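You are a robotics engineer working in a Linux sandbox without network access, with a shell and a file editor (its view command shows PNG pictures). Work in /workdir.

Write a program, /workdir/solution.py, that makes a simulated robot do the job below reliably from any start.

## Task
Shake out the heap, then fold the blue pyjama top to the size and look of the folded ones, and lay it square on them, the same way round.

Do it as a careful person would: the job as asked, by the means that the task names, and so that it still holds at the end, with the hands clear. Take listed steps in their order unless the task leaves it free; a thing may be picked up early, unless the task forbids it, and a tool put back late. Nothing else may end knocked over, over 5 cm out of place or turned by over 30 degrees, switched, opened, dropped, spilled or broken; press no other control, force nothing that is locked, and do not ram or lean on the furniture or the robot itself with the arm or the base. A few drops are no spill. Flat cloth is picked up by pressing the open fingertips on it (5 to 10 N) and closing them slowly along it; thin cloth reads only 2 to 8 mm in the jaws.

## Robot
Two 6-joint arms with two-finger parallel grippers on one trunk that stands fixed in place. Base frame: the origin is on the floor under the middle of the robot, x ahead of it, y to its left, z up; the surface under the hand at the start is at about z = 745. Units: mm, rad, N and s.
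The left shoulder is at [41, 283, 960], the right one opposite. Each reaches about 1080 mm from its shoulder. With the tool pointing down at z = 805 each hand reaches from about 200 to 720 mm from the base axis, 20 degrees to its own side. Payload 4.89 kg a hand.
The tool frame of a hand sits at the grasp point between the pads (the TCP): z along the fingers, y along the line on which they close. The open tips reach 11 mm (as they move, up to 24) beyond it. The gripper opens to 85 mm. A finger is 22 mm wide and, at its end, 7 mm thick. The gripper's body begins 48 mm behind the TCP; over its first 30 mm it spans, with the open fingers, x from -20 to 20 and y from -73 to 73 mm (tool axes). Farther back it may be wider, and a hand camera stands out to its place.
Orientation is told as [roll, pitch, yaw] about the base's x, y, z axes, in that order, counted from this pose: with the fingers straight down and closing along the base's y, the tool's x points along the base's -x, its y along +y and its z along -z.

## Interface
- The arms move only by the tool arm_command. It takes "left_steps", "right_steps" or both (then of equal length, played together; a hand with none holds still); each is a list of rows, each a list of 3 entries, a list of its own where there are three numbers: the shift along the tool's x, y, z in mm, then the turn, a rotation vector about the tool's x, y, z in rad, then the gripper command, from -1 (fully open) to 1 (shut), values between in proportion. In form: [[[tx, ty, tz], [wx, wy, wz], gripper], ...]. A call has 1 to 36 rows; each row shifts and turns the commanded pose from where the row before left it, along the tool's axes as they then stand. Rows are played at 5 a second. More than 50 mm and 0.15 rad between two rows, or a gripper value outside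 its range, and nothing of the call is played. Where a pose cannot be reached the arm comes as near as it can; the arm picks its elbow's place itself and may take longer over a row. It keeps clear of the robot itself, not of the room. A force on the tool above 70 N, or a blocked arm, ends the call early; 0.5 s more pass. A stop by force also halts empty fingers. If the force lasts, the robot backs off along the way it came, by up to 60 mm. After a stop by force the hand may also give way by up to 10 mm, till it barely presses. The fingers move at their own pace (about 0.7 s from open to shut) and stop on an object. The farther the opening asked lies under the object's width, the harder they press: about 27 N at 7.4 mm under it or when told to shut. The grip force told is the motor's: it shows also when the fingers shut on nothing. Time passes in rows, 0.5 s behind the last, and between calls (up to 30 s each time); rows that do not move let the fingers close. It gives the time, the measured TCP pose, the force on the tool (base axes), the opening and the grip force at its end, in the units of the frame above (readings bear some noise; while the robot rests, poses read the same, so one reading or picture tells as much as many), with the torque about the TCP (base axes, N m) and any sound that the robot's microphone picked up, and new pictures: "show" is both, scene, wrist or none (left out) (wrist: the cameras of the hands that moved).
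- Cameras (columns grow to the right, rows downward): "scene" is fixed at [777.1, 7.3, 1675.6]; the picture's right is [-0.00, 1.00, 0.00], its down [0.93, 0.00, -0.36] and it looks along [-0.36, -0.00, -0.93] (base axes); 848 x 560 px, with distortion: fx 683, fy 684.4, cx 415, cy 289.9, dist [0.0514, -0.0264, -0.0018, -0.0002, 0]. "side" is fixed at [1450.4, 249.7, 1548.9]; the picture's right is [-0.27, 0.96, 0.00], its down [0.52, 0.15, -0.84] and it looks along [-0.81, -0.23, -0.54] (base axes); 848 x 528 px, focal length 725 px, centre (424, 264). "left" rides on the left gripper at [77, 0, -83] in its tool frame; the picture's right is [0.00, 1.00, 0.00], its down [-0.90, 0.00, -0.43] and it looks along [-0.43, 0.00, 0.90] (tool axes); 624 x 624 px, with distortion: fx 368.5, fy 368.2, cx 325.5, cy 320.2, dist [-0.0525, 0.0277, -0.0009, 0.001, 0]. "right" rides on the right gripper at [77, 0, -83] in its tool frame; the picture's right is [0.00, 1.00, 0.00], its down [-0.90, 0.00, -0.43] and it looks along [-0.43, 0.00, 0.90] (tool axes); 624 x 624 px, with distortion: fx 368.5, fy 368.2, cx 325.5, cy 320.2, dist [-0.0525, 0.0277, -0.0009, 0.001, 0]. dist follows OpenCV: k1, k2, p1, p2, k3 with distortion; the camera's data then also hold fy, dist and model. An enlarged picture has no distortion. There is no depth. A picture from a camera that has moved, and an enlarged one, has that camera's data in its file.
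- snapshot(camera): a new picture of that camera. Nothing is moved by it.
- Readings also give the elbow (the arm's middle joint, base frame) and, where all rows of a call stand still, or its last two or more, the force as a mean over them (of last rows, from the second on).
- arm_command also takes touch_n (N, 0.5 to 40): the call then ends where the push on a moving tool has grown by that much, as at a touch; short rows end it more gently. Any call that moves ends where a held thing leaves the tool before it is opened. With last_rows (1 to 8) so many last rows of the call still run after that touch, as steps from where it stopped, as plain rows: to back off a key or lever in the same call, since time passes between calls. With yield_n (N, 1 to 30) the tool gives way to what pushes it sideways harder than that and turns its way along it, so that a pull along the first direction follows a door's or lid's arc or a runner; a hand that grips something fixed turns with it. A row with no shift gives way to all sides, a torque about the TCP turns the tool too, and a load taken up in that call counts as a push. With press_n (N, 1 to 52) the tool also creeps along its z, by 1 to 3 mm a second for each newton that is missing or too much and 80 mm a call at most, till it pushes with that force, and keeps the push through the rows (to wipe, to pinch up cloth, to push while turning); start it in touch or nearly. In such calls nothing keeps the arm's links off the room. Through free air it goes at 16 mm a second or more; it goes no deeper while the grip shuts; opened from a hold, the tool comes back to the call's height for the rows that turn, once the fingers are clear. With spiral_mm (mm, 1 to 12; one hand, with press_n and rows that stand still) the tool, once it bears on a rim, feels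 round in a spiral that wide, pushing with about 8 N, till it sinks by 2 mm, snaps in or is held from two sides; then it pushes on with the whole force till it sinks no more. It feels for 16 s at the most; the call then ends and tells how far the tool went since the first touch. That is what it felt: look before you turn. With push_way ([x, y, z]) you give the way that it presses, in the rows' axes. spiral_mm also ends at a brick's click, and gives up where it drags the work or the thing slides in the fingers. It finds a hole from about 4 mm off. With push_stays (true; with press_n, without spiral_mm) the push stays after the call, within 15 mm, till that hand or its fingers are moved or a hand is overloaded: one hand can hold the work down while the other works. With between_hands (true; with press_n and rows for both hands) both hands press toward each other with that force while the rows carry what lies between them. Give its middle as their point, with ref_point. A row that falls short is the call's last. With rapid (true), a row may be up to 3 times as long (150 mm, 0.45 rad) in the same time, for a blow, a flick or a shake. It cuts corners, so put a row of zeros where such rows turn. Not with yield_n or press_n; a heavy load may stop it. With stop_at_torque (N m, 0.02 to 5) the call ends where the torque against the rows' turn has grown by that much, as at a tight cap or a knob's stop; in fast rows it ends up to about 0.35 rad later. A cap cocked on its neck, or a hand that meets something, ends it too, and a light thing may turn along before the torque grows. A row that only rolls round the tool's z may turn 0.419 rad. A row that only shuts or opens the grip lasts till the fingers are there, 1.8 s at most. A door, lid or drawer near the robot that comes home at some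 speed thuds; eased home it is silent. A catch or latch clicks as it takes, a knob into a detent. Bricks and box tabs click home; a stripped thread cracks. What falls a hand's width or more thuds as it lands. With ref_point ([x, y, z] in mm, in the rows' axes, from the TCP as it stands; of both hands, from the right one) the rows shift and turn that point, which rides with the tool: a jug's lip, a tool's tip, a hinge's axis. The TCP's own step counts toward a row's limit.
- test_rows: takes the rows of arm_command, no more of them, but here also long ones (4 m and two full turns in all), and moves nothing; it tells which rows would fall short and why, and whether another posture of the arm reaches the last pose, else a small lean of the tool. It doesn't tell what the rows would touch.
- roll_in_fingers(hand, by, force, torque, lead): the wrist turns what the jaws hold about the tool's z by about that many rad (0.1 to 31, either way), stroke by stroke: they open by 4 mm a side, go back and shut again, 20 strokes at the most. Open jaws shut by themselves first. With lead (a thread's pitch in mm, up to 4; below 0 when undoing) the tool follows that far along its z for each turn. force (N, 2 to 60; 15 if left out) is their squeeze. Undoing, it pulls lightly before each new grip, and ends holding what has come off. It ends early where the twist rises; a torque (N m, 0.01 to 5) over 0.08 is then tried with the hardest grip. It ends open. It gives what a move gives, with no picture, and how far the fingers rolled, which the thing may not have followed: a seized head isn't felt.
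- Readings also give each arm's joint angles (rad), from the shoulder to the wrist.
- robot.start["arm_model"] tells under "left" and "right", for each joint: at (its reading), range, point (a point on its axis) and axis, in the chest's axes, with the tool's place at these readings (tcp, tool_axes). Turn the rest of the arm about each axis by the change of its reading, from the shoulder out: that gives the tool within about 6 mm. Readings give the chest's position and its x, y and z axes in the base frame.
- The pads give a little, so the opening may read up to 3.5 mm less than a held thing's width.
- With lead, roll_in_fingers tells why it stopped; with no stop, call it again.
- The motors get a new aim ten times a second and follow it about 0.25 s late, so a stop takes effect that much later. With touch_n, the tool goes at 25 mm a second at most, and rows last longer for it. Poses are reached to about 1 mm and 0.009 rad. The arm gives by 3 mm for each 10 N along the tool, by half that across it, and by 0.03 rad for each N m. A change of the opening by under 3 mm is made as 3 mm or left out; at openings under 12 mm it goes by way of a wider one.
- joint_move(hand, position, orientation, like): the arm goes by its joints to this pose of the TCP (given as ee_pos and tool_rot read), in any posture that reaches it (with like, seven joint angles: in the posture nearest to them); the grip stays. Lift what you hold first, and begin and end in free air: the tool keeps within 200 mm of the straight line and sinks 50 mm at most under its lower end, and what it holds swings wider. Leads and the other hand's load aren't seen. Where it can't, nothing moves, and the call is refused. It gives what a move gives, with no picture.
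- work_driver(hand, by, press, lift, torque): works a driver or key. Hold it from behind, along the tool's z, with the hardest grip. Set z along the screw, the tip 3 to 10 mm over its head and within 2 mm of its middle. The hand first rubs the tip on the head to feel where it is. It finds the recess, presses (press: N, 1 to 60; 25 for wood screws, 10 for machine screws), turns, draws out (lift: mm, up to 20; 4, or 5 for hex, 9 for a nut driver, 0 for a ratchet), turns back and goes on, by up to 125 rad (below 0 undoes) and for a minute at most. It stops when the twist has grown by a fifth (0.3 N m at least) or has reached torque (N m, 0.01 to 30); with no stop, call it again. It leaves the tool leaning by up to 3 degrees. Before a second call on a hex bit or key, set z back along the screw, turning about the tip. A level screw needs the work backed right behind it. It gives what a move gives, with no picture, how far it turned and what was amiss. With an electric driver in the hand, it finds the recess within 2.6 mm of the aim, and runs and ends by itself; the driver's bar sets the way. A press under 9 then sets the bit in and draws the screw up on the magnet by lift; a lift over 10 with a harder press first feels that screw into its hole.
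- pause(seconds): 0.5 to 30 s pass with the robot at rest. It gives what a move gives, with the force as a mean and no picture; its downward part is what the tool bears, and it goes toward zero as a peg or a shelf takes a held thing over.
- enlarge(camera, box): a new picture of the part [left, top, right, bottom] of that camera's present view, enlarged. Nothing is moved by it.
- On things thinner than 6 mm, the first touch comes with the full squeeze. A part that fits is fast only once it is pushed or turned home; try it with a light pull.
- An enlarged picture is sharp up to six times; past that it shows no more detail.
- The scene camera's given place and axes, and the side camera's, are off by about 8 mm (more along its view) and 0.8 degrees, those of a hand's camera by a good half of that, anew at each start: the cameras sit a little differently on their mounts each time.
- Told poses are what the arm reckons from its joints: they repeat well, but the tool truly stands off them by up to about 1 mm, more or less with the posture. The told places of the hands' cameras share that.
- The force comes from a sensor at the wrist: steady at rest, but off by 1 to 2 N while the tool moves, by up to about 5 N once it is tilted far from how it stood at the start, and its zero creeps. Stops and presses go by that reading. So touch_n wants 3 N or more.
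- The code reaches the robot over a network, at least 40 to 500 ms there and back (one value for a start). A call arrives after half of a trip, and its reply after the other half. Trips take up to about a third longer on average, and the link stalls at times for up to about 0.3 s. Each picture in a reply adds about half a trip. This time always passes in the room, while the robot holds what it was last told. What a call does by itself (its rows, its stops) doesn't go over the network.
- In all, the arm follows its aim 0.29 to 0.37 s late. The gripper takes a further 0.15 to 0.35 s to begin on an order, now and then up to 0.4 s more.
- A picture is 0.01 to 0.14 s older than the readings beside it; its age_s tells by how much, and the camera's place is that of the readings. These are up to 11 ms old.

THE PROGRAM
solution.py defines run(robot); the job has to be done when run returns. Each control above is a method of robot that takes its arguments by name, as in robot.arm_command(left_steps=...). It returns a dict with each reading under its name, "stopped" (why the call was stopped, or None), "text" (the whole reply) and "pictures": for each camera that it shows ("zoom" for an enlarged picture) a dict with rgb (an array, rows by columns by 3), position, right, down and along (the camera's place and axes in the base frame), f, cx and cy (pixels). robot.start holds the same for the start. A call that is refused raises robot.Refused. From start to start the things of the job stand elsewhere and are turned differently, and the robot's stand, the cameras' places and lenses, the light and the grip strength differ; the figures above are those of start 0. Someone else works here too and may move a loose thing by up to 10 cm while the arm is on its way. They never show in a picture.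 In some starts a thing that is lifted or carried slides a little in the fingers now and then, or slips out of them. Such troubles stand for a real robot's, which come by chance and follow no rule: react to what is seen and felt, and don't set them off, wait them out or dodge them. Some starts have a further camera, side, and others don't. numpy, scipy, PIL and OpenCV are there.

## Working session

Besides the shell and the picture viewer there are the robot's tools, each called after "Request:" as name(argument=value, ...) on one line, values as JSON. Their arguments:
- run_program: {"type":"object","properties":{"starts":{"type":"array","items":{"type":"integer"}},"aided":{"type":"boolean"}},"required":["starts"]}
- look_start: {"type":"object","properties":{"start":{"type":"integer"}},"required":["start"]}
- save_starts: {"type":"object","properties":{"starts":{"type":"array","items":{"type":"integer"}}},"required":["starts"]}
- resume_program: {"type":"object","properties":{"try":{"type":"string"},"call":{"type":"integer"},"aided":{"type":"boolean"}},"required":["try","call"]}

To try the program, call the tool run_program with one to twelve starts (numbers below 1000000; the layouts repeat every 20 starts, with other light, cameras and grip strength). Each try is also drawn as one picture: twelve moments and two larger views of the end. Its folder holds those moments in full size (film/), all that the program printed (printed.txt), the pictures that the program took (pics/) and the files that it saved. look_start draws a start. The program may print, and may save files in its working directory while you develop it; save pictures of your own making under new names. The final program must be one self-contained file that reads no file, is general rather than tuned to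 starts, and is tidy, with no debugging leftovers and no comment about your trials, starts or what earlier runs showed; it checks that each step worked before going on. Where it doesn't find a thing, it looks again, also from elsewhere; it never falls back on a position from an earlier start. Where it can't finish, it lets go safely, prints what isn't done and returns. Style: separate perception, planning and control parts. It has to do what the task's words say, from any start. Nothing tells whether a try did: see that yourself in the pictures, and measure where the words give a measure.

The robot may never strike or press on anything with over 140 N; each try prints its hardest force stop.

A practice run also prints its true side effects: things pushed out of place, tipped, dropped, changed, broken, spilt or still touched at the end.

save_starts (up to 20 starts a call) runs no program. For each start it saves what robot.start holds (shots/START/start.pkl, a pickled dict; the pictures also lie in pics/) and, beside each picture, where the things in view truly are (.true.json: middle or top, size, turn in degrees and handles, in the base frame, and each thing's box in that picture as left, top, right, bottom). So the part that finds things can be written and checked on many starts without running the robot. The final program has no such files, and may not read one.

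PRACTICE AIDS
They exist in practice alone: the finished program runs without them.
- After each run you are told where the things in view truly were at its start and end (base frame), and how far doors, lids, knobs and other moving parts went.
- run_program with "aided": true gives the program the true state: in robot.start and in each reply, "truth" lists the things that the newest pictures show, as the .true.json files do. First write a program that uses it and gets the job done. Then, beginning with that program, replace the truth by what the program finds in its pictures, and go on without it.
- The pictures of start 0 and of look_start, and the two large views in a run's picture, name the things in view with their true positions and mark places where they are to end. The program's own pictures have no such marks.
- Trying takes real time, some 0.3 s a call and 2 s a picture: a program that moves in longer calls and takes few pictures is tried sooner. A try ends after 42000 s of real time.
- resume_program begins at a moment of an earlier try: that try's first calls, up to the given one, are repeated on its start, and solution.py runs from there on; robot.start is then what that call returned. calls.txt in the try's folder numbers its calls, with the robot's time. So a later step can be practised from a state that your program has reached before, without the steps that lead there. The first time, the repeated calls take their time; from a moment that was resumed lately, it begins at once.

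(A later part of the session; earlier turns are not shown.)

```bash
cd /workdir; cat src/24_garment.py src/30_motion.py src/40_plan.py
```

```text
# ---------------------------------------------------------------------------
# Perception: the garment
# ---------------------------------------------------------------------------

# The top as it lies flat, front up: down from the collar's points, and across toward the wearer's left.
FLAT_AREA = 152000.0
TOP_EDGE = np.array([(13, 0), (12, 25), (7, 40), (1, 49), (10, 58), (17, 75), (29, 100), (44, 130)], float)
ARMHOLE = np.array([(52, 128), (62, 124), (72, 122), (82, 120), (92, 119), (102, 119), (112, 121)], float)
PRINT = np.array([(135, -28), (134, 18.5), (105, 38.5), (167, 38.5)])      # the moon and its three stars
SHOULDER_SPAN, SHOULDER_EDGE = 230.0, 36.5
CONTOUR_STEP = 2.0


def mean_frame(frames):
    return Frame(np.mean([frame.origin for frame in frames], axis=0),
                 float(azimuth(sum(heading(frame.axis) for frame in frames))))


@dataclass
class Corner:
    """A part of the outline that sticks out."""
    index: int
    point: np.ndarray           # well inside its tip
    outward: float
    sharpness: float
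    stitched: float             # the length of stitched edge beside it


@dataclass
class Shoulders:
    frame: Frame                # its origin lies midway between the two shoulders' edges
    face_up: bool
    misfit: float

    def facing(self, bar):
        """+1 if a bar from the right hand to the left one points to the wearer's left, else -1."""
        return 1 if (abs(wrap(bar - self.frame.axis - 90)) < 90) == self.face_up else -1


def contour_of(view, mask):
    """Evenly spaced points round a mask, anticlockwise."""
    contours = cv2.findContours(mask.astype(np.uint8), cv2.RETR_EXTERNAL, cv2.CHAIN_APPROX_NONE)[0]
    points = view.corner + view.step * max(contours, key=len)[:, 0, ::-1]
    if cv2.contourArea(points.astype(np.float32), oriented=True) < 0:
        points = points[::-1]
    points = ndimage.gaussian_filter1d(points, 1.5, axis=0, mode="wrap")
    run = np.r_[0, np.cumsum(length(np.diff(points, axis=0)))]
    return np.stack([np.interp(np.arange(0, run[-1], CONTOUR_STEP), run, values) for values in points.T], -1)


def stitched_edge(views, contour):
    """Where a line of stitches runs a finger's width inside the outline, as at a hem or a cuff."""
    normals = heading(azimuth(ndimage.gaussian_filter1d(contour, 6, axis=0, order=1, mode="wrap")) + 90)[:, None]
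    points = contour[:, None] + np.arange(10.0, 20.0)[:, None] * normals
    strength = np.max([view.line_strength(points, normals) for view in views], axis=0)
    return ndimage.uniform_filter1d(strength, 13, axis=0, mode="wrap").max(1) > 0.6


def find_corners(view, mask, contour, stitched, radius=44.0):
    cells = view.grid[::3, ::3][mask[::3, ::3]]
    fill = cv2.filter2D(mask.astype(np.float32), -1, disc(radius) / disc(radius).sum(), borderType=cv2.BORDER_CONSTANT)
    fill = view.sample(fill, contour)
    corners = []
    for index in np.flatnonzero((fill == ndimage.minimum_filter1d(fill, 35, mode="wrap")) & (fill < 0.43)):
        tip = contour[index]
        near = cells[length(cells - tip) < 1.6 * radius]
        outward = azimuth(tip - near.mean(0))
        cap = near[((near - tip) @ heading(outward) > -30) & (length(near - tip) < radius)]
        beside = CONTOUR_STEP * stitched.take(index + np.arange(-20, 21), mode="wrap").sum()
        corners.append(Corner(int(index), cap.mean(0), float(outward), 0.5 - float(fill[index]), float(beside)))
    return corners


def find_print(view, mask):
    """The frame at the collar that the moon and stars give, or None if they don't lie smooth and whole."""
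    marks = print_marks(view, mask)
    axis = print_axis(marks)
    if axis is None:
        return None
    points = np.array([point for point, _ in marks])
    frame = Frame(points[0] - Frame(np.zeros(2), axis).point(*PRINT[0]), axis)
    gaps = length(frame.point(*PRINT.T)[:, None] - points)
    shown = gaps.min(1) < 16
    if shown.sum() < 3:
        return None
    seen, drawn = (p[:, 0] + 1j * p[:, 1] for p in (points[gaps.argmin(1)[shown]], PRINT[shown]))
    turn = np.angle(((seen - seen.mean()) * (drawn - drawn.mean()).conj()).sum())
    origin = seen.mean() - drawn.mean() * np.exp(1j * turn)
    return Frame(np.array([origin.real, origin.imag]), float(np.degrees(turn)))


def shoulder_lines(contour):
    """Stretches of the outline that have the shape of two shoulders and a collar: (misfit, frame)."""
    ahead = contour[(np.arange(len(contour))[:, None] + np.arange(170)) % len(contour)]
    far = length(ahead - contour[:, None]) >= SHOULDER_SPAN
    found = []
    for stretch, end in zip(ahead[::2], far.argmax(1)[::2]):
        if end:
            frame = Frame((stretch[0] + stretch[end]) / 2, float(azimuth(stretch[end] - stretch[0])) + 90)
            along, across = frame.local(stretch[:end]).T
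            drawn = np.interp(np.abs(across), *TOP_EDGE.T[::-1]) - SHOULDER_EDGE
            found.append((float(np.sqrt(np.mean((along - drawn) ** 2))), frame))
    return sorted((pair for pair in found if pair[0] < 9), key=lambda pair: pair[0])


def find_shoulders(view, mask):
    """The shoulders, if they lie flat with the collar between them and an armhole seam on each side."""
    shifts = np.arange(-14.0, 15.0)[:, None]
    best = None
    for misfit, frame in shoulder_lines(contour_of(view, mask))[:40]:
        sideways, downward = heading(frame.axis + 90), heading(frame.axis)
        seams = [view.line_strength(frame.point(ARMHOLE[:, 0] - SHOULDER_EDGE, side * (ARMHOLE[:, 1] + shifts)), sideways)
                 for side in (1, -1)]
        seams = [ndimage.maximum_filter1d(seam, 5, axis=0).mean(1).max() for seam in seams]
        collar = view.line_strength(frame.point(np.arange(20.0, 42.0)[:, None] - SHOULDER_EDGE, np.arange(-24, 25, 6.0)), downward)
        collar = ndimage.maximum_filter1d(collar, 5, axis=0).mean(1).max()
        chest = view.sample(mask, frame.point(np.arange(20, 141, 20.0)[:, None], np.arange(-110, 111, 20.0))).mean()
        misfit += 5 * (2 - sum(seams)) + 4 * (1 - collar) + 40 * (1 - chest)
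        if misfit < 9.5 and (best is None or misfit < best[0]):
            best = misfit, frame
    if best is None:
        return None
    misfit, frame = best
    chest = frame.point(np.arange(50, 161, 2.0)[:, None], np.arange(-70, 51, 2.0))
    return Shoulders(frame, view.sample(mask & view.light, chest).mean() > 0.04, misfit)


class Garment:
    """The top as both hand cameras see it at a height; a pile beside it is left out."""

    def __init__(self, pictures, centre, z, pile=None):
        self.views = [TopView(picture, centre, 340, z) for picture in pictures]
        self.unknown = [~view.seen | (pile is not None and view.hidden_by(pile, 12)) for view in self.views]
        self.masks = [(pieces(opened(view.cloth() & ~unknown, 3), 1) or [np.zeros_like(unknown)])[0]
                      for view, unknown in zip(self.views, self.unknown)]
        either = self.masks[0] | self.masks[1]
        parts = pieces(either & (self.masks[0] | self.unknown[0]) & (self.masks[1] | self.unknown[1]), 2500)
        if not parts:
            raise Setback("the top isn't where it was expected")
        self.mask = parts[0]
        view = self.views[0]
        self.centre, self.openness = view.middle(self.mask), view.area(self.mask) / FLAT_AREA
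        self.contour = contour_of(view, self.mask)
        self.stitched = stitched_edge(self.views, self.contour)
        self.corners = find_corners(view, self.mask, self.contour, self.stitched)

    def shoulders(self):
        found = [find_shoulders(view, mask) for view, mask in zip(self.views, self.masks) if mask.any()]
        found = sorted((one for one in found if one), key=lambda one: one.misfit)
        if not found:
            return None
        agreeing = [one.frame for one in found if length(one.frame.origin - found[0].frame.origin) < 25]
        return replace(found[0], frame=mean_frame(agreeing))

    def front(self):
        """The frame that the print gives, and the outline round it; None if the print doesn't show."""
        frames = list(map(find_print, self.views, self.masks))
        shown = [i for i, frame in enumerate(frames) if frame]
        if not shown:
            return None
        mask = common_mask([self.views[i] for i in shown], [self.masks[i] for i in shown],
                           [frames[i].point(*PRINT[0]) for i in shown])
        return mean_frame([frames[i] for i in shown]), contour_of(self.views[0], mask)

    def edge_between(self, first, second):
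        """Of the shorter way round between two corners: how straight it is, and its stitched length."""
        count = len(self.contour)
        start, steps = min(((a.index, (b.index - a.index) % count) for a, b in ((first, second), (second, first))),
                           key=lambda way: way[1])
        stretch = (start + np.arange(steps + 1)) % count
        chord = length(self.contour[first.index] - self.contour[second.index])
        return chord / (CONTOUR_STEP * steps), CONTOUR_STEP * self.stitched[stretch].sum()


def bottom_edge(outline, half_width):
    """A line through the far edge of an outline that is given in the garment's frame: (reach, slope, unevenness)."""
    along, across = outline[(np.abs(outline[:, 1]) < half_width) & (outline[:, 0] > PRINT[0, 0] + 15)].T
    if len(along) < half_width / 2:
        raise Setback("the fold doesn't show")
    slope, reach = np.polyfit(across, along, 1)
    return reach, slope, np.abs(along - reach - slope * across).max()


# ---------------------------------------------------------------------------
# Planning: arm motions
# ---------------------------------------------------------------------------

ARM_BASE = {"left": np.array([60.0, 420.0, 960.0]), "right": np.array([60.0, -420.0, 960.0])}
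UPPER_ARM, FOREARM, WRIST_OFFSET, WRIST_LINK, TOOL_LENGTH = 425.0, 392.0, 134.0, 100.0, 242.0
FINGERS_DOWN = np.diag([-1.0, 1.0, -1.0])
TIP = 22.0                  # from the TCP to where the fingertips hold cloth
ROW_SHIFT, ROW_TURN = 48.0, 0.145
LINK_RADII = np.array([50.0, 55.0, 38.0, 40.0, 40.0, 42.0, 22.0, 32.0, 16.0])
ARM_GAP = 25.0              # kept between the two arms
LEANS = np.array([(x, y) for x in range(-72, 73, 6) for y in range(-72, 73, 6)
                  if np.hypot(x, y) <= 72], float)


@dataclass
class Aim:
    """Where a hand's fingertips are to be; the tool may lean as the reach needs it."""
    point: np.ndarray
    yaw: float
    lean: np.ndarray = field(default_factory=lambda: np.zeros(2))   # where the tips point, by how much
    level_tips: bool = False                                        # lean only about the closing line
    rigid: bool = False                                             # lean exactly as given


def tool_rotation(yaw, lean):
    lean = np.radians(np.asarray(lean, float))
    tilt = np.stack([lean[..., 1], -lean[..., 0], np.zeros(lean.shape[:-1])], -1)
    upright = Rotation.from_euler("z", yaw, degrees=True).as_matrix() @ FINGERS_DOWN
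    return Rotation.from_rotvec(tilt).as_matrix() @ upright


def aim_of(tcp, rotation):
    """The aim that gives this tool pose."""
    z = rotation[:, 2]
    lean = z[:2] / max(length(z[:2]), 1e-9) * np.degrees(np.arccos(np.clip(-z[2], -1, 1)))
    spin = tool_rotation(0.0, lean).T @ rotation
    return Aim(tcp + TIP * z, -float(azimuth(spin[:, 0])), lean, rigid=True)


def pose_of(aim):
    rotation = tool_rotation(aim.yaw, aim.lean)
    return aim.point - TIP * rotation[:, 2], rotation


class Posture:
    """The links of one arm as capsules, for any number of tool poses."""

    def __init__(self, hand, tcp, rotation):
        x, y, z = (rotation[..., i] for i in range(3))
        base, wrist = ARM_BASE[hand], tcp - TOOL_LENGTH * z
        spread = np.maximum(length((wrist - base)[..., :2]), WRIST_OFFSET + 1)
        swing = azimuth(wrist - base) + SIDE[hand] * np.degrees(np.arcsin(WRIST_OFFSET / spread))
        out, inward = at_height(heading(swing), 0.0), at_height(heading(swing - 90 * SIDE[hand]), 0.0)
        link = SIDE[hand] * np.cross(inward, z)
        link /= length(link)[..., None]
        knuckle = wrist - WRIST_LINK * link
        ahead, above = ((knuckle - base) * out).sum(-1), knuckle[..., 2] - base[2]
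        self.stretch = np.hypot(ahead, above)
        cosine = (UPPER_ARM ** 2 + self.stretch ** 2 - FOREARM ** 2) / (2 * UPPER_ARM * self.stretch)
        rise = (np.arctan2(above, ahead) + np.arccos(np.clip(cosine, -1, 1)))[..., None]
        elbow = base + UPPER_ARM * (np.cos(rise) * out + np.sin(rise) * UP)
        self.roll = np.degrees(np.arctan2((np.cross(link, -x) * z).sum(-1), (link * -x).sum(-1)))
        self.ahead = ahead
        camera = tcp + 85 * x - 100 * z
        links = [(base + 138 * inward, elbow + 138 * inward), (elbow + 27 * inward, elbow + 147 * inward),
                 (elbow + 7 * inward, knuckle - 127 * inward), (knuckle - 147 * inward, knuckle - 7 * inward),
                 (knuckle - 10 * link, knuckle + 110 * link), (wrist - 20 * z, wrist + 140 * z),
                 (tcp - 72 * z - 45 * y, tcp - 72 * z + 45 * y), (camera, camera - z),
                 (tcp - 50 * z, tcp + 8 * z)]
        self.starts = np.stack([a for a, _ in links], -2)
        self.ends = np.stack([b for _, b in links], -2)

    def workable(self, pile, slack=0.0):
        """Within the joints' range, and clear of the table and the pile."""
        points = np.concatenate([self.starts[..., 2:-1, :], self.ends[..., 2:-1, :]], -2)
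        radii = np.tile(LINK_RADII[2:-1], 2)
        ground = TABLE_Z if pile is None else np.where(pile.distance(points) < radii, pile.top, TABLE_Z)
        clear = (points[..., 2] - radii - ground).min(-1) > 12 - slack
        return (clear & (self.stretch < 803 + slack) & (self.ahead > 140 - slack)
                & (np.abs(self.roll) < 163 + slack))


def arm_gap(left, right, left_index=Ellipsis, right_index=Ellipsis):
    """The least distance between the links of the two arms."""
    p, q = left.starts[left_index][..., :, None, :], right.starts[right_index][..., None, :, :]
    u, v = left.ends[left_index][..., :, None, :] - p, right.ends[right_index][..., None, :, :] - q
    w = p - q
    uu, vv, uv, uw, vw = ((a * b).sum(-1) for a, b in ((u, u), (v, v), (u, v), (u, w), (v, w)))
    s = np.clip((uv * vw - vv * uw) / np.maximum(uu * vv - uv ** 2, 1e-6), 0, 1)
    t = np.clip((uv * s + vw) / vv, 0, 1)
    s = np.clip((uv * t - uw) / uu, 0, 1)
    gaps = length(w + s[..., None] * u - t[..., None] * v) - LINK_RADII[:, None] - LINK_RADII
    return gaps.min((-1, -2))


def choose_leans(aims, before, pile):
    """Fix both tools' leans: as near as can be to those wished for and those before."""
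    options = {}
    for hand, aim in aims.items():
        if aim.rigid:
            leans = aim.lean[None]
        elif aim.level_tips:
            leans = np.arange(-40, 41, 4.0)[:, None] * heading(aim.yaw)
        else:
            leans = aim.lean + LEANS
            leans = leans[length(leans) <= 75]
< truncated lines 293-384 >
...---------------------------------------------------------------------

HOVER_Z = TABLE_Z + 60
PILE_GAP = 38.0             # kept between the pile and the middle of a pinch
PARKED = {hand: Aim(np.array([520.0, SIDE[hand] * 380.0, TABLE_Z + 400]), 0.0) for hand in HANDS}
CAMERA_MOUNT = np.array([77.0, 0.0, -83.0])


@dataclass
class Grasp:
    """A place to pinch, the best line to close along and how far that line may be turned."""
    point: np.ndarray
    closing: float
    play: float = 0.0
    height: float = TABLE_Z + 5


@dataclass
class Hold:
    """Cloth held by one hand, or by both as if at the ends of a bar."""
    centre: np.ndarray
    bar: float                  # azimuth from the right hand to the left one
    span: float
    yaws: dict                  # of the holding hands' tools, counted from the bar

    @classmethod
    def of(cls, aims, hands=HANDS):
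        points = np.array([aims[hand].point[:2] for hand in HANDS if hand in hands])
        across = points[0] - points[-1]
        bar = 90 + wrap(float(azimuth(across)) - 90) if len(points) == 2 else 90.0
        neutral = {hand: neutral_yaw(hand, aims[hand].point) for hand in hands}
        yaws = {hand: neutral[hand] + wrap(aims[hand].yaw - neutral[hand]) - bar for hand in hands}
        return cls(points.mean(0), bar, float(length(across)), yaws)

    def at(self, centre, z, bar=None, lean=(0.0, 0.0)):
        bar = self.bar if bar is None else bar
        aims = {}
        for hand, yaw in self.yaws.items():
            point = at_height(centre + SIDE[hand] * self.span / 2 * heading(bar), z)
            neutral = neutral_yaw(hand, point)
            aims[hand] = Aim(point, np.clip(bar + yaw, neutral - 148, neutral + 148), np.array(lean, float))
        return aims


def neutral_yaw(hand, point):
    """The tool's yaw at a place when the last joint is in the middle of its range."""
    offset = point[:2] - ARM_BASE[hand][:2]
    return float(azimuth(offset) + SIDE[hand] * np.degrees(np.arcsin(WRIST_OFFSET / max(length(offset), 200))))


def pinch_strain(hand, xy, closing):
    """How far a pinch lies beyond what the hand does with ease."""
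    offset = xy - ARM_BASE[hand][:2]
    strain = np.maximum(length(offset) - 880, 0) / (0.3 + np.sin(np.radians(azimuth(offset) - closing)) ** 2)
    return strain + (strain / 10) ** 2


def approach(grasps, yaws):
    """Waypoints that bring open fingertips above the cloth, and then down to it."""
    return [{hand: Aim(at_height(grasp.point, max(grasp.height + rise, floor)), yaws[hand], level_tips=True)
             for hand, grasp in grasps.items()} for rise, floor in ((100, TABLE_Z + 140), (30, HOVER_Z), (5, TABLE_Z))]


def grasp_yaws(grasps, turn, pile):
    """Ways to set the tools for these grasps that leave room for a turn afterwards, the easiest first."""
    choices = []
    for hand, grasp in grasps.items():
        found = []
        for offset in np.arange(-(grasp.play // 15), grasp.play // 15 + 1) * 15.0:
            for yaw in grasp.closing + offset + np.array([-90.0, 90.0]):
                leans = np.arange(-40, 41, 4.0)[:, None] * heading(yaw)
                rotation = tool_rotation(yaw, leans)
                posture = Posture(hand, at_height(grasp.point, grasp.height + 5) - TIP * rotation[..., 2], rotation)
                cost = length(leans) + 0.06 * np.abs(posture.roll) + np.maximum(np.abs(posture.roll - turn) - 135, 0)
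                cost = np.where(posture.workable(pile), cost, np.inf).min()
                if len(grasps) == 2:
                    across = grasps[OTHER[hand]].point - grasp.point
                    camera_inside = max(0.0, -np.cos(np.radians(yaw - azimuth(across))))
                    cost += np.clip(260 - length(across), 0, 140) / 8 * camera_inside
                if np.isfinite(cost):
                    found.append((cost + 18 * (offset / max(grasp.play, 15)) ** 2, yaw))
        choices.append(sorted(found)[:6])
    ranked = sorted(product(*choices), key=lambda choice: sum(cost for cost, _ in choice))
    return [{hand: yaw for hand, (_, yaw) in zip(grasps, choice)} for choice in ranked]


def clear_of(pile, grasps):
    return all(pile.distance(grasp.point) > PILE_GAP for grasp in grasps.values())


def corner_grasps(garment, pile, shunned):
    """Grasps that open the garment further, the most promising first: (grasps, whether they take the hem).

    Shunned is a list of places, each with the price of taking hold there.
    """
    def worth(hand, corner):
        price = sum(price for place, price in shunned if length(place - corner.point) < 60)
        strain = min(pinch_strain(hand, corner.point, corner.outward + turn) for turn in (-45, 0, 45))
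        return 300 * corner.sharpness + 0.3 * min(corner.stitched, 30) - price - 0.4 * strain

    options = []
    for left, right in permutations(garment.corners, 2):
        span, askew = length(left.point - right.point), abs(wrap(azimuth(left.point - right.point) - 90))
        if span > 110 and askew < 105:
            straightness, stitched = garment.edge_between(left, right)
            straight = np.clip((straightness - 0.82) / 0.1, 0, 1) * np.clip((span - 190) / 50, 0, 1)
            score = (0.5 * min(span, 330) + straight * (30 + 0.6 * min(stitched, span)) - 0.8 * max(askew - 55, 0)
                     + worth("left", left) + worth("right", right))
            options.append((score, {"left": left, "right": right}, straight > 0.5 and stitched > max(0.5 * span, 130)))
    options += [(worth(hand, corner) - 60, {hand: corner}, False) for hand in HANDS for corner in garment.corners]
    ranked = [({hand: Grasp(corner.point, corner.outward, 45) for hand, corner in corners.items()}, hem)
              for _, corners, hem in sorted(options, key=lambda option: -option[0])]
    ranked += [({hand: Grasp(garment.centre, 0.0, 90)}, False) for hand in HANDS]
    return [(grasps, hem) for grasps, hem in ranked if clear_of(pile, grasps)]


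def shoulder_grasps(frame, along, across, height=TABLE_Z + 5):
    """Grasps on both sides of the collar, each for the hand that it suits, the better way round first."""
    flank = 1 if heading(frame.axis + 90)[1] > 0 else -1
    ways = (flank, -flank) if abs(heading(frame.axis + 90)[1]) < 0.3 else (flank,)
    return [{hand: Grasp(frame.point(along, way * SIDE[hand] * across), frame.axis - 15 * way * SIDE[hand], 30, height)
             for hand in HANDS} for way in ways]


def viewpoints(target, radius, pile, least_slant=0):
    """Aims from which both hand cameras take in a circle on the table, the steepest view first."""
    distance = np.clip(radius / np.tan(np.radians(21)), 470, 700)
    for slant in np.radians(np.arange(least_slant, 45, 5)):
        aims = {}
        for hand in HANDS:
            camera = np.array([target[0] - distance * np.sin(slant), 0.7 * target[1] + SIDE[hand] * 125,
                               TABLE_Z + distance * np.cos(slant)])
            sight = at_height(target, TABLE_Z) - camera
            lean = heading(azimuth(sight)) * np.degrees(np.arctan2(length(sight[:2]), -sight[2])) - [7.3, 0.0]
            aims[hand] = Aim(camera + tool_rotation(0.0, lean) @ (TIP * UP - CAMERA_MOUNT), 0.0, lean, rigid=True)
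        if all(Posture(hand, *pose_of(aim)).workable(pile) for hand, aim in aims.items()):
            yield [aims]


# ---------------------------------------------------------------------------
# Planning: how to lay the garment
# ---------------------------------------------------------------------------

BODY_WIDTH, SLEEVE_SPAN = 308.0, 450.0
HEM_DROP, SHOULDER_DROP = 385.0, 355.0      # how far the top hangs below hands that hold it there
ABOVE_SHOULDERS = 35.0      # what the collar adds to the length of cloth that is held by the shoulders
FOLD_LOSS = 15.0            # cloth taken up by the rounding of a fold
CARRY_REACH = 1045.0
# Back over a fold: how far ahead of its end and how high, as shares of the top layer's length, and the tools' lean.
BOTTOM_RETURN = ((0.68, 0.82, 0), (0.34, 0.55, 0), (0.10, 0.40, 0), (0.0, 0.28, 0), (0.0, 0.11, 0))
SIDE_RETURN = ((0.67, 0.72, 10), (0.32, 0.37, 30), (0.085, 0.17, 40), (0.0, 0.125, 40))


def placements(bars):
    """A grid of places before the robot, each with every one of the bar directions."""
    x, y, bar = (grid.ravel() for grid in np.meshgrid(np.arange(520, 1061, 20.0), np.arange(-420, 421, 20.0), bars))
    return np.stack([x, y], -1), bar


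def crowding(origin, way, outline, table, pile):
    """How far an outline, set at each origin and turned to its way, runs into the pile or off the table."""
    points = origin[:, None] + outline[:, :1] * heading(way)[:, None] + outline[:, 1:] * heading(way + 90)[:, None]
    return np.maximum(30 - pile.distance(points).min(1), 0) + np.maximum(15 + table.distance(points).max(1), 0)


def best_places(cost, origin, way, outline, table, pile, count=24):
    """Indices of cheap places that differ from each other, with a price on crowding the pile or the table's edge."""
    ranking = np.flatnonzero(np.isfinite(cost))
    for part in (outline[::11], outline):
        total = cost[ranking] + 6 * crowding(origin[ranking], way[ranking], part, table, pile)
        ranking = ranking[np.argsort(total)[:1500]]
    chosen = []
    for i in ranking:
        if len(chosen) < count and all(way[i] != way[j] or length(origin[i] - origin[j]) > 55 for j in chosen):
            chosen.append(i)
    return chosen


def rectangle(near, far, width):
    along, across = np.linspace(near, far, 9), np.linspace(-width / 2, width / 2, 13)
    return np.array([(a, b) for a in along for b in across[[0, -1]]] + [(a, b) for a in along[[0, -1]] for b in across])


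def free_travel(hold, origin, bar, way):
    """How far the bar can go from the origin along the way before a hand runs out of reach."""
    travel = np.inf
    for hand in hold.yaws:
        offset = origin + SIDE[hand] * hold.span / 2 * heading(bar) - ARM_BASE[hand][:2]
        ahead = (offset * heading(way)).sum(-1)
        spare = np.sqrt(np.maximum(ahead ** 2 + CARRY_REACH ** 2 - length(offset) ** 2, 0)) - ahead
        travel = np.minimum(travel, np.where(length(offset - 50 * heading(way)) < CARRY_REACH, spare, -1000))
    return travel


def hanging_place(table, pile):
    """A free place above the table that both hands reach with ease."""
    origin, way = placements([0.0])
    return origin[np.argmin(length(origin - [800, 0]) + 3 * crowding(origin, way, rectangle(-90, 90, 240), table, pile))]


def lifting_path(hold, place, rise):
    return [hold.at(hold.centre + 0.2 * (place - hold.centre), TABLE_Z + 130),
            hold.at(place, TABLE_Z + rise, np.clip(hold.bar, 50, 130))]


def spreading_paths(hold, drop, low_span, table, pile):
    """Paths that lay hanging cloth out so that its low end can be pinched next, the best first."""
    origin, bar = placements(np.arange(25, 156, 10.0))
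    origin, bar, way = np.tile(origin, (2, 1)), np.tile(bar, 2), np.r_[bar - 90, bar + 90]
    travel = np.minimum(free_travel(hold, origin, bar, way), drop)
    cost = 1.5 * (drop - travel) + 0.15 * np.abs(bar - hold.bar) + 2.0 * np.maximum(np.abs(bar - 90) - 55, 0)
    for hand in HANDS:
        cost += pinch_strain(hand, origin + 45 * heading(way) + SIDE[hand] * low_span / 2 * heading(bar), way)
    cost[travel < 0.6 * drop] = np.inf
    outline = np.r_[rectangle(0, 70, low_span + 50), rectangle(70, 170, SLEEVE_SPAN - 40),
                    rectangle(170, drop, max(hold.span + 30, BODY_WIDTH))]
    for i in best_places(cost, origin, way, outline, table, pile):
        profile = [(-60, drop + 30), (15, drop - 30), (travel[i], max(drop - travel[i], 26)), (travel[i], 24)]
        yield [hold.at(origin[i] + ahead * heading(way[i]), TABLE_Z + rise, bar[i]) for ahead, rise in profile]


def doubling_path(hold, end, bar, surface, drop, top_length, way_back):
    """Lay hanging cloth down along the end frame's axis, then bring the hands back over it to that frame."""
    landing = 2 * top_length - drop + FOLD_LOSS
    profile = [(landing - 25, drop + 25, 0), (landing + 35, drop - 15, 0),
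               (top_length + 15, drop - top_length + landing + 10, 0)]
    profile += [(ahead * top_length, rise * top_length, lean) for ahead, rise, lean in way_back]
    return [hold.at(end.point(ahead, 0.0), surface + rise, bar, lean * heading(end.axis)) for ahead, rise, lean in profile]


def pile_flank(pile):
    """The side of the garment, +1 for the wearer's left, by which it is carried to the pile."""
    return 1 if heading(pile.axis)[1] > 0 else -1


def bottom_fold_paths(hold, facing, folded_length, table, pile):
    """Paths that leave cloth hanging by the shoulders front up with its bottom folded under, the best first.

    Facing is +1 if the left hand has the wearer's left shoulder, and -1 if it has the other.
    """
    top_length, flank = folded_length - ABOVE_SHOULDERS, pile_flank(pile)
    origin, slant = placements(np.arange(20, 66, 5.0))
    way = flank * (90 - facing * (90 - slant))
    bar = 90 + wrap(way + 90 * facing - 90)
    cost = 0.8 * np.abs(slant - 45) + 5 * np.maximum(top_length + 15 - free_travel(hold, origin, bar, way), 0)
    for hand in HANDS:
        along = top_length - 20 if SIDE[hand] == flank else 55
        cost += pinch_strain(hand, origin + along * heading(way) + flank * 90 * heading(way + 90), way + 90)
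        cost += 0.1 * pinch_strain(hand, origin + SIDE[hand] * hold.span / 2 * heading(bar), way)
    outline = np.r_[rectangle(-ABOVE_SHOULDERS, top_length, BODY_WIDTH), rectangle(0, 150, SLEEVE_SPAN - 40)]
    for i in best_places(cost, origin, way, outline, table, pile):
        yield doubling_path(hold, Frame(origin[i], way[i]), bar[i], TABLE_Z, SHOULDER_DROP, top_length, BOTTOM_RETURN)


def side_grasps(frame, fold, half_width, pile):
    """Two pinches through all layers, on the line that is to become one side of the folded top."""
    flank = pile_flank(pile)
    hem = 2 * fold - SHOULDER_DROP - ABOVE_SHOULDERS + FOLD_LOSS
    near, far = np.clip(hem + 24, 50, fold - 135), fold - 20
    return {hand: Grasp(frame.point(far if SIDE[hand] == flank else near, flank * half_width), frame.axis + 90,
                        height=TABLE_Z + 12) for hand in HANDS}


def stacking_path(hold, frame, folded_length, half_width, pile):
    """Lift a half folded top by its side and let it double itself onto the pile."""
    flank = pile_flank(pile)
    along = frame.local(hold.centre)[0] - folded_length / 2
    end = Frame(pile.point(along, flank * (half_width - 4)), pile.axis - 90 * flank)
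    bar = pile.axis + 90 - 90 * flank
    path = doubling_path(hold, end, bar, pile.top, BODY_WIDTH / 2 + half_width - 10, 2 * half_width + 2, SIDE_RETURN)
    lifted = hold.centre - flank * 50 * heading(frame.axis + 90)
    before = Hold.of(path[0]).centre - 70 * heading(end.axis)
    return [hold.at(lifted, TABLE_Z + 130), hold.at(lifted, pile.top + 335), hold.at(before, pile.top + 335, bar)] + path
```

```bash
cd /workdir; cat src/50_control.py src/60_eyes.py
```

```text
# ---------------------------------------------------------------------------
# Control: the hands
# ---------------------------------------------------------------------------

FULL_OPENING, PINCH_OPENING, RELEASE_OPENING = 85.0, 38.0, 30.0
PINCH_FORCE = 7.0
HOLDING_WIDTH = 1.2         # the jaws read less than this when they are empty


class Hands:
    """Moves the arms and keeps the newest readings."""

    def __init__(self, robot):
        self.robot = robot
        self.reading = robot.start
        self.pile = None
        self.opening = dict.fromkeys(HANDS, PINCH_OPENING)

    def force(self, hand):
        return np.array(self.reading[hand + "_ft_force"], float)

    def pose(self, hand):
        rotation = Rotation.from_euler("xyz", self.reading[hand + "_tool_rot"]).as_matrix() @ FINGERS_DOWN
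        return np.array(self.reading[hand + "_ee_pos"], float), rotation

    def aims(self):
        return {hand: aim_of(*self.pose(hand)) for hand in HANDS}

    def holding(self):
        return [hand for hand in HANDS if self.opening[hand] == 0 and self.reading[hand + "_grip_width"] > HOLDING_WIDTH]

    def hold(self):
        return Hold.of(self.aims(), self.holding())

    def plan(self, waypoints, start=None):
        return plan_route(start or self.aims(), waypoints, self.pile)

    def first_route(self, paths, trouble):
        for path in paths:
            route = self.plan(path)
            if route:
                return route
        raise Setback(trouble)

    def row(self, hand, shift=(0, 0, 0), turn=(0, 0, 0), opening=None):
        opening = self.opening[hand] if opening is None else opening
        return [list(map(float, shift)), list(map(float, turn)), float(1 - 2 * opening / FULL_OPENING)]

    def rows(self, hand, poses):
        return [self.row(hand, axes.T @ (next_tcp - tcp), Rotation.from_matrix(axes.T @ next_axes).as_rotvec())
                for (tcp, axes), (next_tcp, next_axes) in zip([self.pose(hand)] + poses, poses)]

    def command(self, rows, **options):
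        held = self.holding()
        try:
            self.reading = self.robot.arm_command(**{hand + "_steps": steps for hand, steps in rows.items()}, **options)
        except self.robot.Refused as refusal:
            raise Setback("a move was refused: %s" % refusal) from refusal
        if self.holding() != held and "press_n" not in options:
            raise Setback("the cloth slipped from the fingers")
        if self.reading["stopped"] and "touch_n" not in options:
            raise Setback("a move ended early: %s" % self.reading["stopped"])

    def play(self, poses, hands, **options):
        rows = {hand: self.rows(hand, [pair[hand] for pair in poses]) for hand in hands}
        if any(length(shift) > 50 or length(turn) > 0.15 for steps in rows.values() for shift, turn, _ in steps):
            options["rapid"] = True
        self.command(rows, **options)

    def follow(self, route, shift=ROW_SHIFT, rest=0):
        hands = [hand for hand in HANDS if route[-1][hand] is not route[0][hand]]
        poses = sample_route(route, shift)
        poses += poses[-1:] * rest
        for first in range(0, len(poses), 36):
            self.play(poses[first:first + 36], hands)
        for hand in hands:
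            if length(self.pose(hand)[0] - poses[-1][hand][0]) > 15:
                raise Setback("the %s arm fell short of its goal" % hand)

    def move(self, waypoints, **options):
        self.follow(self.first_route([waypoints], "no clear way for the arms"), **options)

    def travel(self, paths):
        """Take the empty hands along the first path that works, by way of the sides if need be."""
        paths = list(paths)
        detours = [[], [PARKED]] + [[{hand: PARKED[hand]} for hand in order] for order in permutations(HANDS)]
        self.follow(self.first_route((way + path for way in detours for path in paths), "no clear way for the arms"), rest=1)

    def feel(self, route, hands, force):
        """Follow a short route slowly, until a hand meets a force."""
        self.play(sample_route(route, 5.0)[:36], hands, touch_n=force)

    def pinch(self, route, hands):
        """Sink along the route, press the open fingertips on the cloth and close them slowly along it."""
        unloaded = {hand: self.force(hand)[2] for hand in hands}
        self.feel(route, hands, 4.0)
        down = np.mean([self.pose(hand)[1].T @ -UP for hand in hands], axis=0)
        press = {"press_n": PINCH_FORCE + float(np.clip(np.mean(list(unloaded.values())), -3, 3)),
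                 "push_way": (down / length(down)).tolist()}
        for _ in range(5):
            self.command({hand: [self.row(hand)] * 3 for hand in hands}, **press)
            if all(self.force(hand)[2] - unloaded[hand] > 0.55 * PINCH_FORCE for hand in hands):
                break
        self.opening.update(dict.fromkeys(hands, 0.0))
        openings = PINCH_OPENING * np.array([0.7, 0.4, 0, 0, 0, 0, 0, 0])
        self.command({hand: [self.row(hand, (0.4 * (-1) ** i, 0, 0), opening=opening) for i, opening in enumerate(openings)]
                      for hand in hands}, **press)

    def pull_taut(self, limit):
        """Draw the hands apart until the cloth between them is straight; returns the hold with a little slack."""
        hold = self.hold()
        route = self.plan([replace(hold, span=limit).at(hold.centre, self.aims()["left"].point[2])])
        if route and limit > hold.span + 5:
            self.feel(route, HANDS, 3.0)
        hold = self.hold()
        return replace(hold, span=hold.span - 14)

    def shake(self, hold, strokes):
        """Jerk the hanging cloth up and down."""
        hands = self.holding()
        z = self.aims()[hands[0]].point[2]
        route = self.first_route(([hold.at(hold.centre, z + rise)] for rise in (110, 70)), "no room to shake the cloth")
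        high = {hand: pose_of(route[-1][hand]) for hand in hands}
        low = {hand: (tcp - (route[-1][hand].point[2] - z) * UP, axes) for hand, (tcp, axes) in high.items()}
        self.play([high, high, low, low] * strokes, hands)

    def let_go(self, hands=HANDS):
        """Open the fingers, draw them back off the cloth and lift them."""
        self.opening.update(dict.fromkeys(hands, RELEASE_OPENING))
        self.command({hand: [self.row(hand)] for hand in hands})
        self.command({hand: [self.row(hand, (0, 0, -22))] * 2 + [self.row(hand, self.pose(hand)[1].T @ UP * 30)] * 2
                      for hand in hands})

    def reach_for(self, grasps, turn=0.0, onward=None):
        """A route down to the grasps that allows a turn and the onward path after it, or None."""
        aside = [{hand: PARKED[hand]} for hand in HANDS if hand not in grasps]
        for yaws in grasp_yaws(grasps, turn, self.pile)[:12]:
            *above, down = approach(grasps, yaws)
            route = self.plan(aside + above)
            descent = route and self.plan([down], route[-1])
            if descent and (onward is None or self.plan(onward(Hold.of(descent[-1], grasps)), descent[-1])):
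                return route, descent
        return None

    def take(self, grasps, routes):
        """Pinch the cloth; returns the hands that came up empty."""
        self.opening.update(dict.fromkeys(grasps, PINCH_OPENING))
        self.follow(routes[0], rest=1)
        self.pinch(routes[1], list(grasps))
        return [hand for hand in grasps if hand not in self.holding()]


# ---------------------------------------------------------------------------
# Control: the hand cameras
# ---------------------------------------------------------------------------

SURVEY_SPOTS = np.array([(540, 0), (860, 0), (700, -330), (700, 330), (420, 0)], float)
WIDE_VIEW = 260.0
STACK_Z = TABLE_Z + 40       # a first guess at the pile's height
FREE_RIM = 0.93


class Eyes:
    """Looks with the hand cameras, and keeps track of the table and the pile."""

    def __init__(self, hands):
        self.hands = hands
        self.table = None

    @property
    def pile(self):
        return self.hands.pile

    def view(self, target, radius, slant=0):
        self.hands.travel(viewpoints(target, radius, self.pile, slant))
        return [self.hands.robot.snapshot(camera=hand)["pictures"][hand] for hand in HANDS]

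    def close_ups(self, pictures, points, z):
        points = np.concatenate([at_height(points, height) for height in (TABLE_Z, z + 30)])
        return [self.hands.robot.enlarge(camera=hand, box=box_round(picture, points))["pictures"]["zoom"]
                for hand, picture in zip(HANDS, pictures)]

    def view_pile(self, pile):
        return self.close_ups(self.view(pile.origin, 190), pile.corners(50), pile.top)

    def survey(self):
        """Find the table and the pile on it; returns where the heap was seen."""
        pictures = self.view(SURVEY_SPOTS[0], WIDE_VIEW)
        for spot in SURVEY_SPOTS[1:]:
            pictures += self.view(spot, WIDE_VIEW)
            self.table = find_table(pictures)
            for moon in sight_moons(pictures, STACK_Z) if self.table else []:
                self.hands.pile = self.pile_under(moon)
                if self.pile:
                    sighting = sight_garment(pictures, self.table, self.pile)
                    return sighting[0].mean(0) if sighting else spot
        raise Setback("the folded tops are nowhere to be seen")

    def pile_under(self, moon):
        """The pile that bears this moon, with its height, or None."""
        slanted, steep = (self.view(moon, 190, slant) for slant in (22, -10))
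        heights = [moon_height(pair, moon, STACK_Z) for pair in zip(slanted, steep)]
        if None in heights or abs(heights[0] - heights[1]) > 15:
            return None
        found = measure_pile(steep, moon, float(np.mean(heights)))
        return found[0] if found and found[1] > 0.6 else None

    def check_pile(self):
        """Measure the pile anew; while other cloth covers it, it stays as it was seen last."""
        known = self.pile
        found = measure_pile(self.view_pile(known), known.origin, known.top)
        if not found or found[1] < FREE_RIM:
            for moon in sight_moons(self.view(known.origin, WIDE_VIEW), known.top):
                if length(moon - known.origin) < 170:
                    again = measure_pile(self.view(moon, 210), moon, known.top)
                    found = again if again and (not found or again[1] > found[1]) else found
        if found:
            pile, free = found
            if free >= FREE_RIM or max(abs(pile.length - known.length), abs(pile.width - known.width)) < 10:
                self.hands.pile = pile

    def find_garment(self, place, radius, z=CLOTH_Z):
        """The loose top, looked for at a place and then all over the table; None if it isn't there."""
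        for spot in [place, *SURVEY_SPOTS]:
            pictures = self.view(spot, radius)
            sighting = sight_garment(pictures, self.table, self.pile)
            for _ in range(2):
                if sighting and not sighting[1]:
                    pictures = self.view((sighting[0].min(0) + sighting[0].max(0)) / 2, WIDE_VIEW + 20)
                    sighting = sight_garment(pictures, self.table, self.pile)
            if sighting:
                points = sighting[0]
                return Garment(self.close_ups(pictures, points, z), (points.min(0) + points.max(0)) / 2, z, self.pile)
            radius = WIDE_VIEW
        return None

    def see_stack(self):
        """What lies on the pile, seen together with it."""
        return Garment(self.view_pile(self.pile), self.pile.origin, self.pile.top + 14)
```

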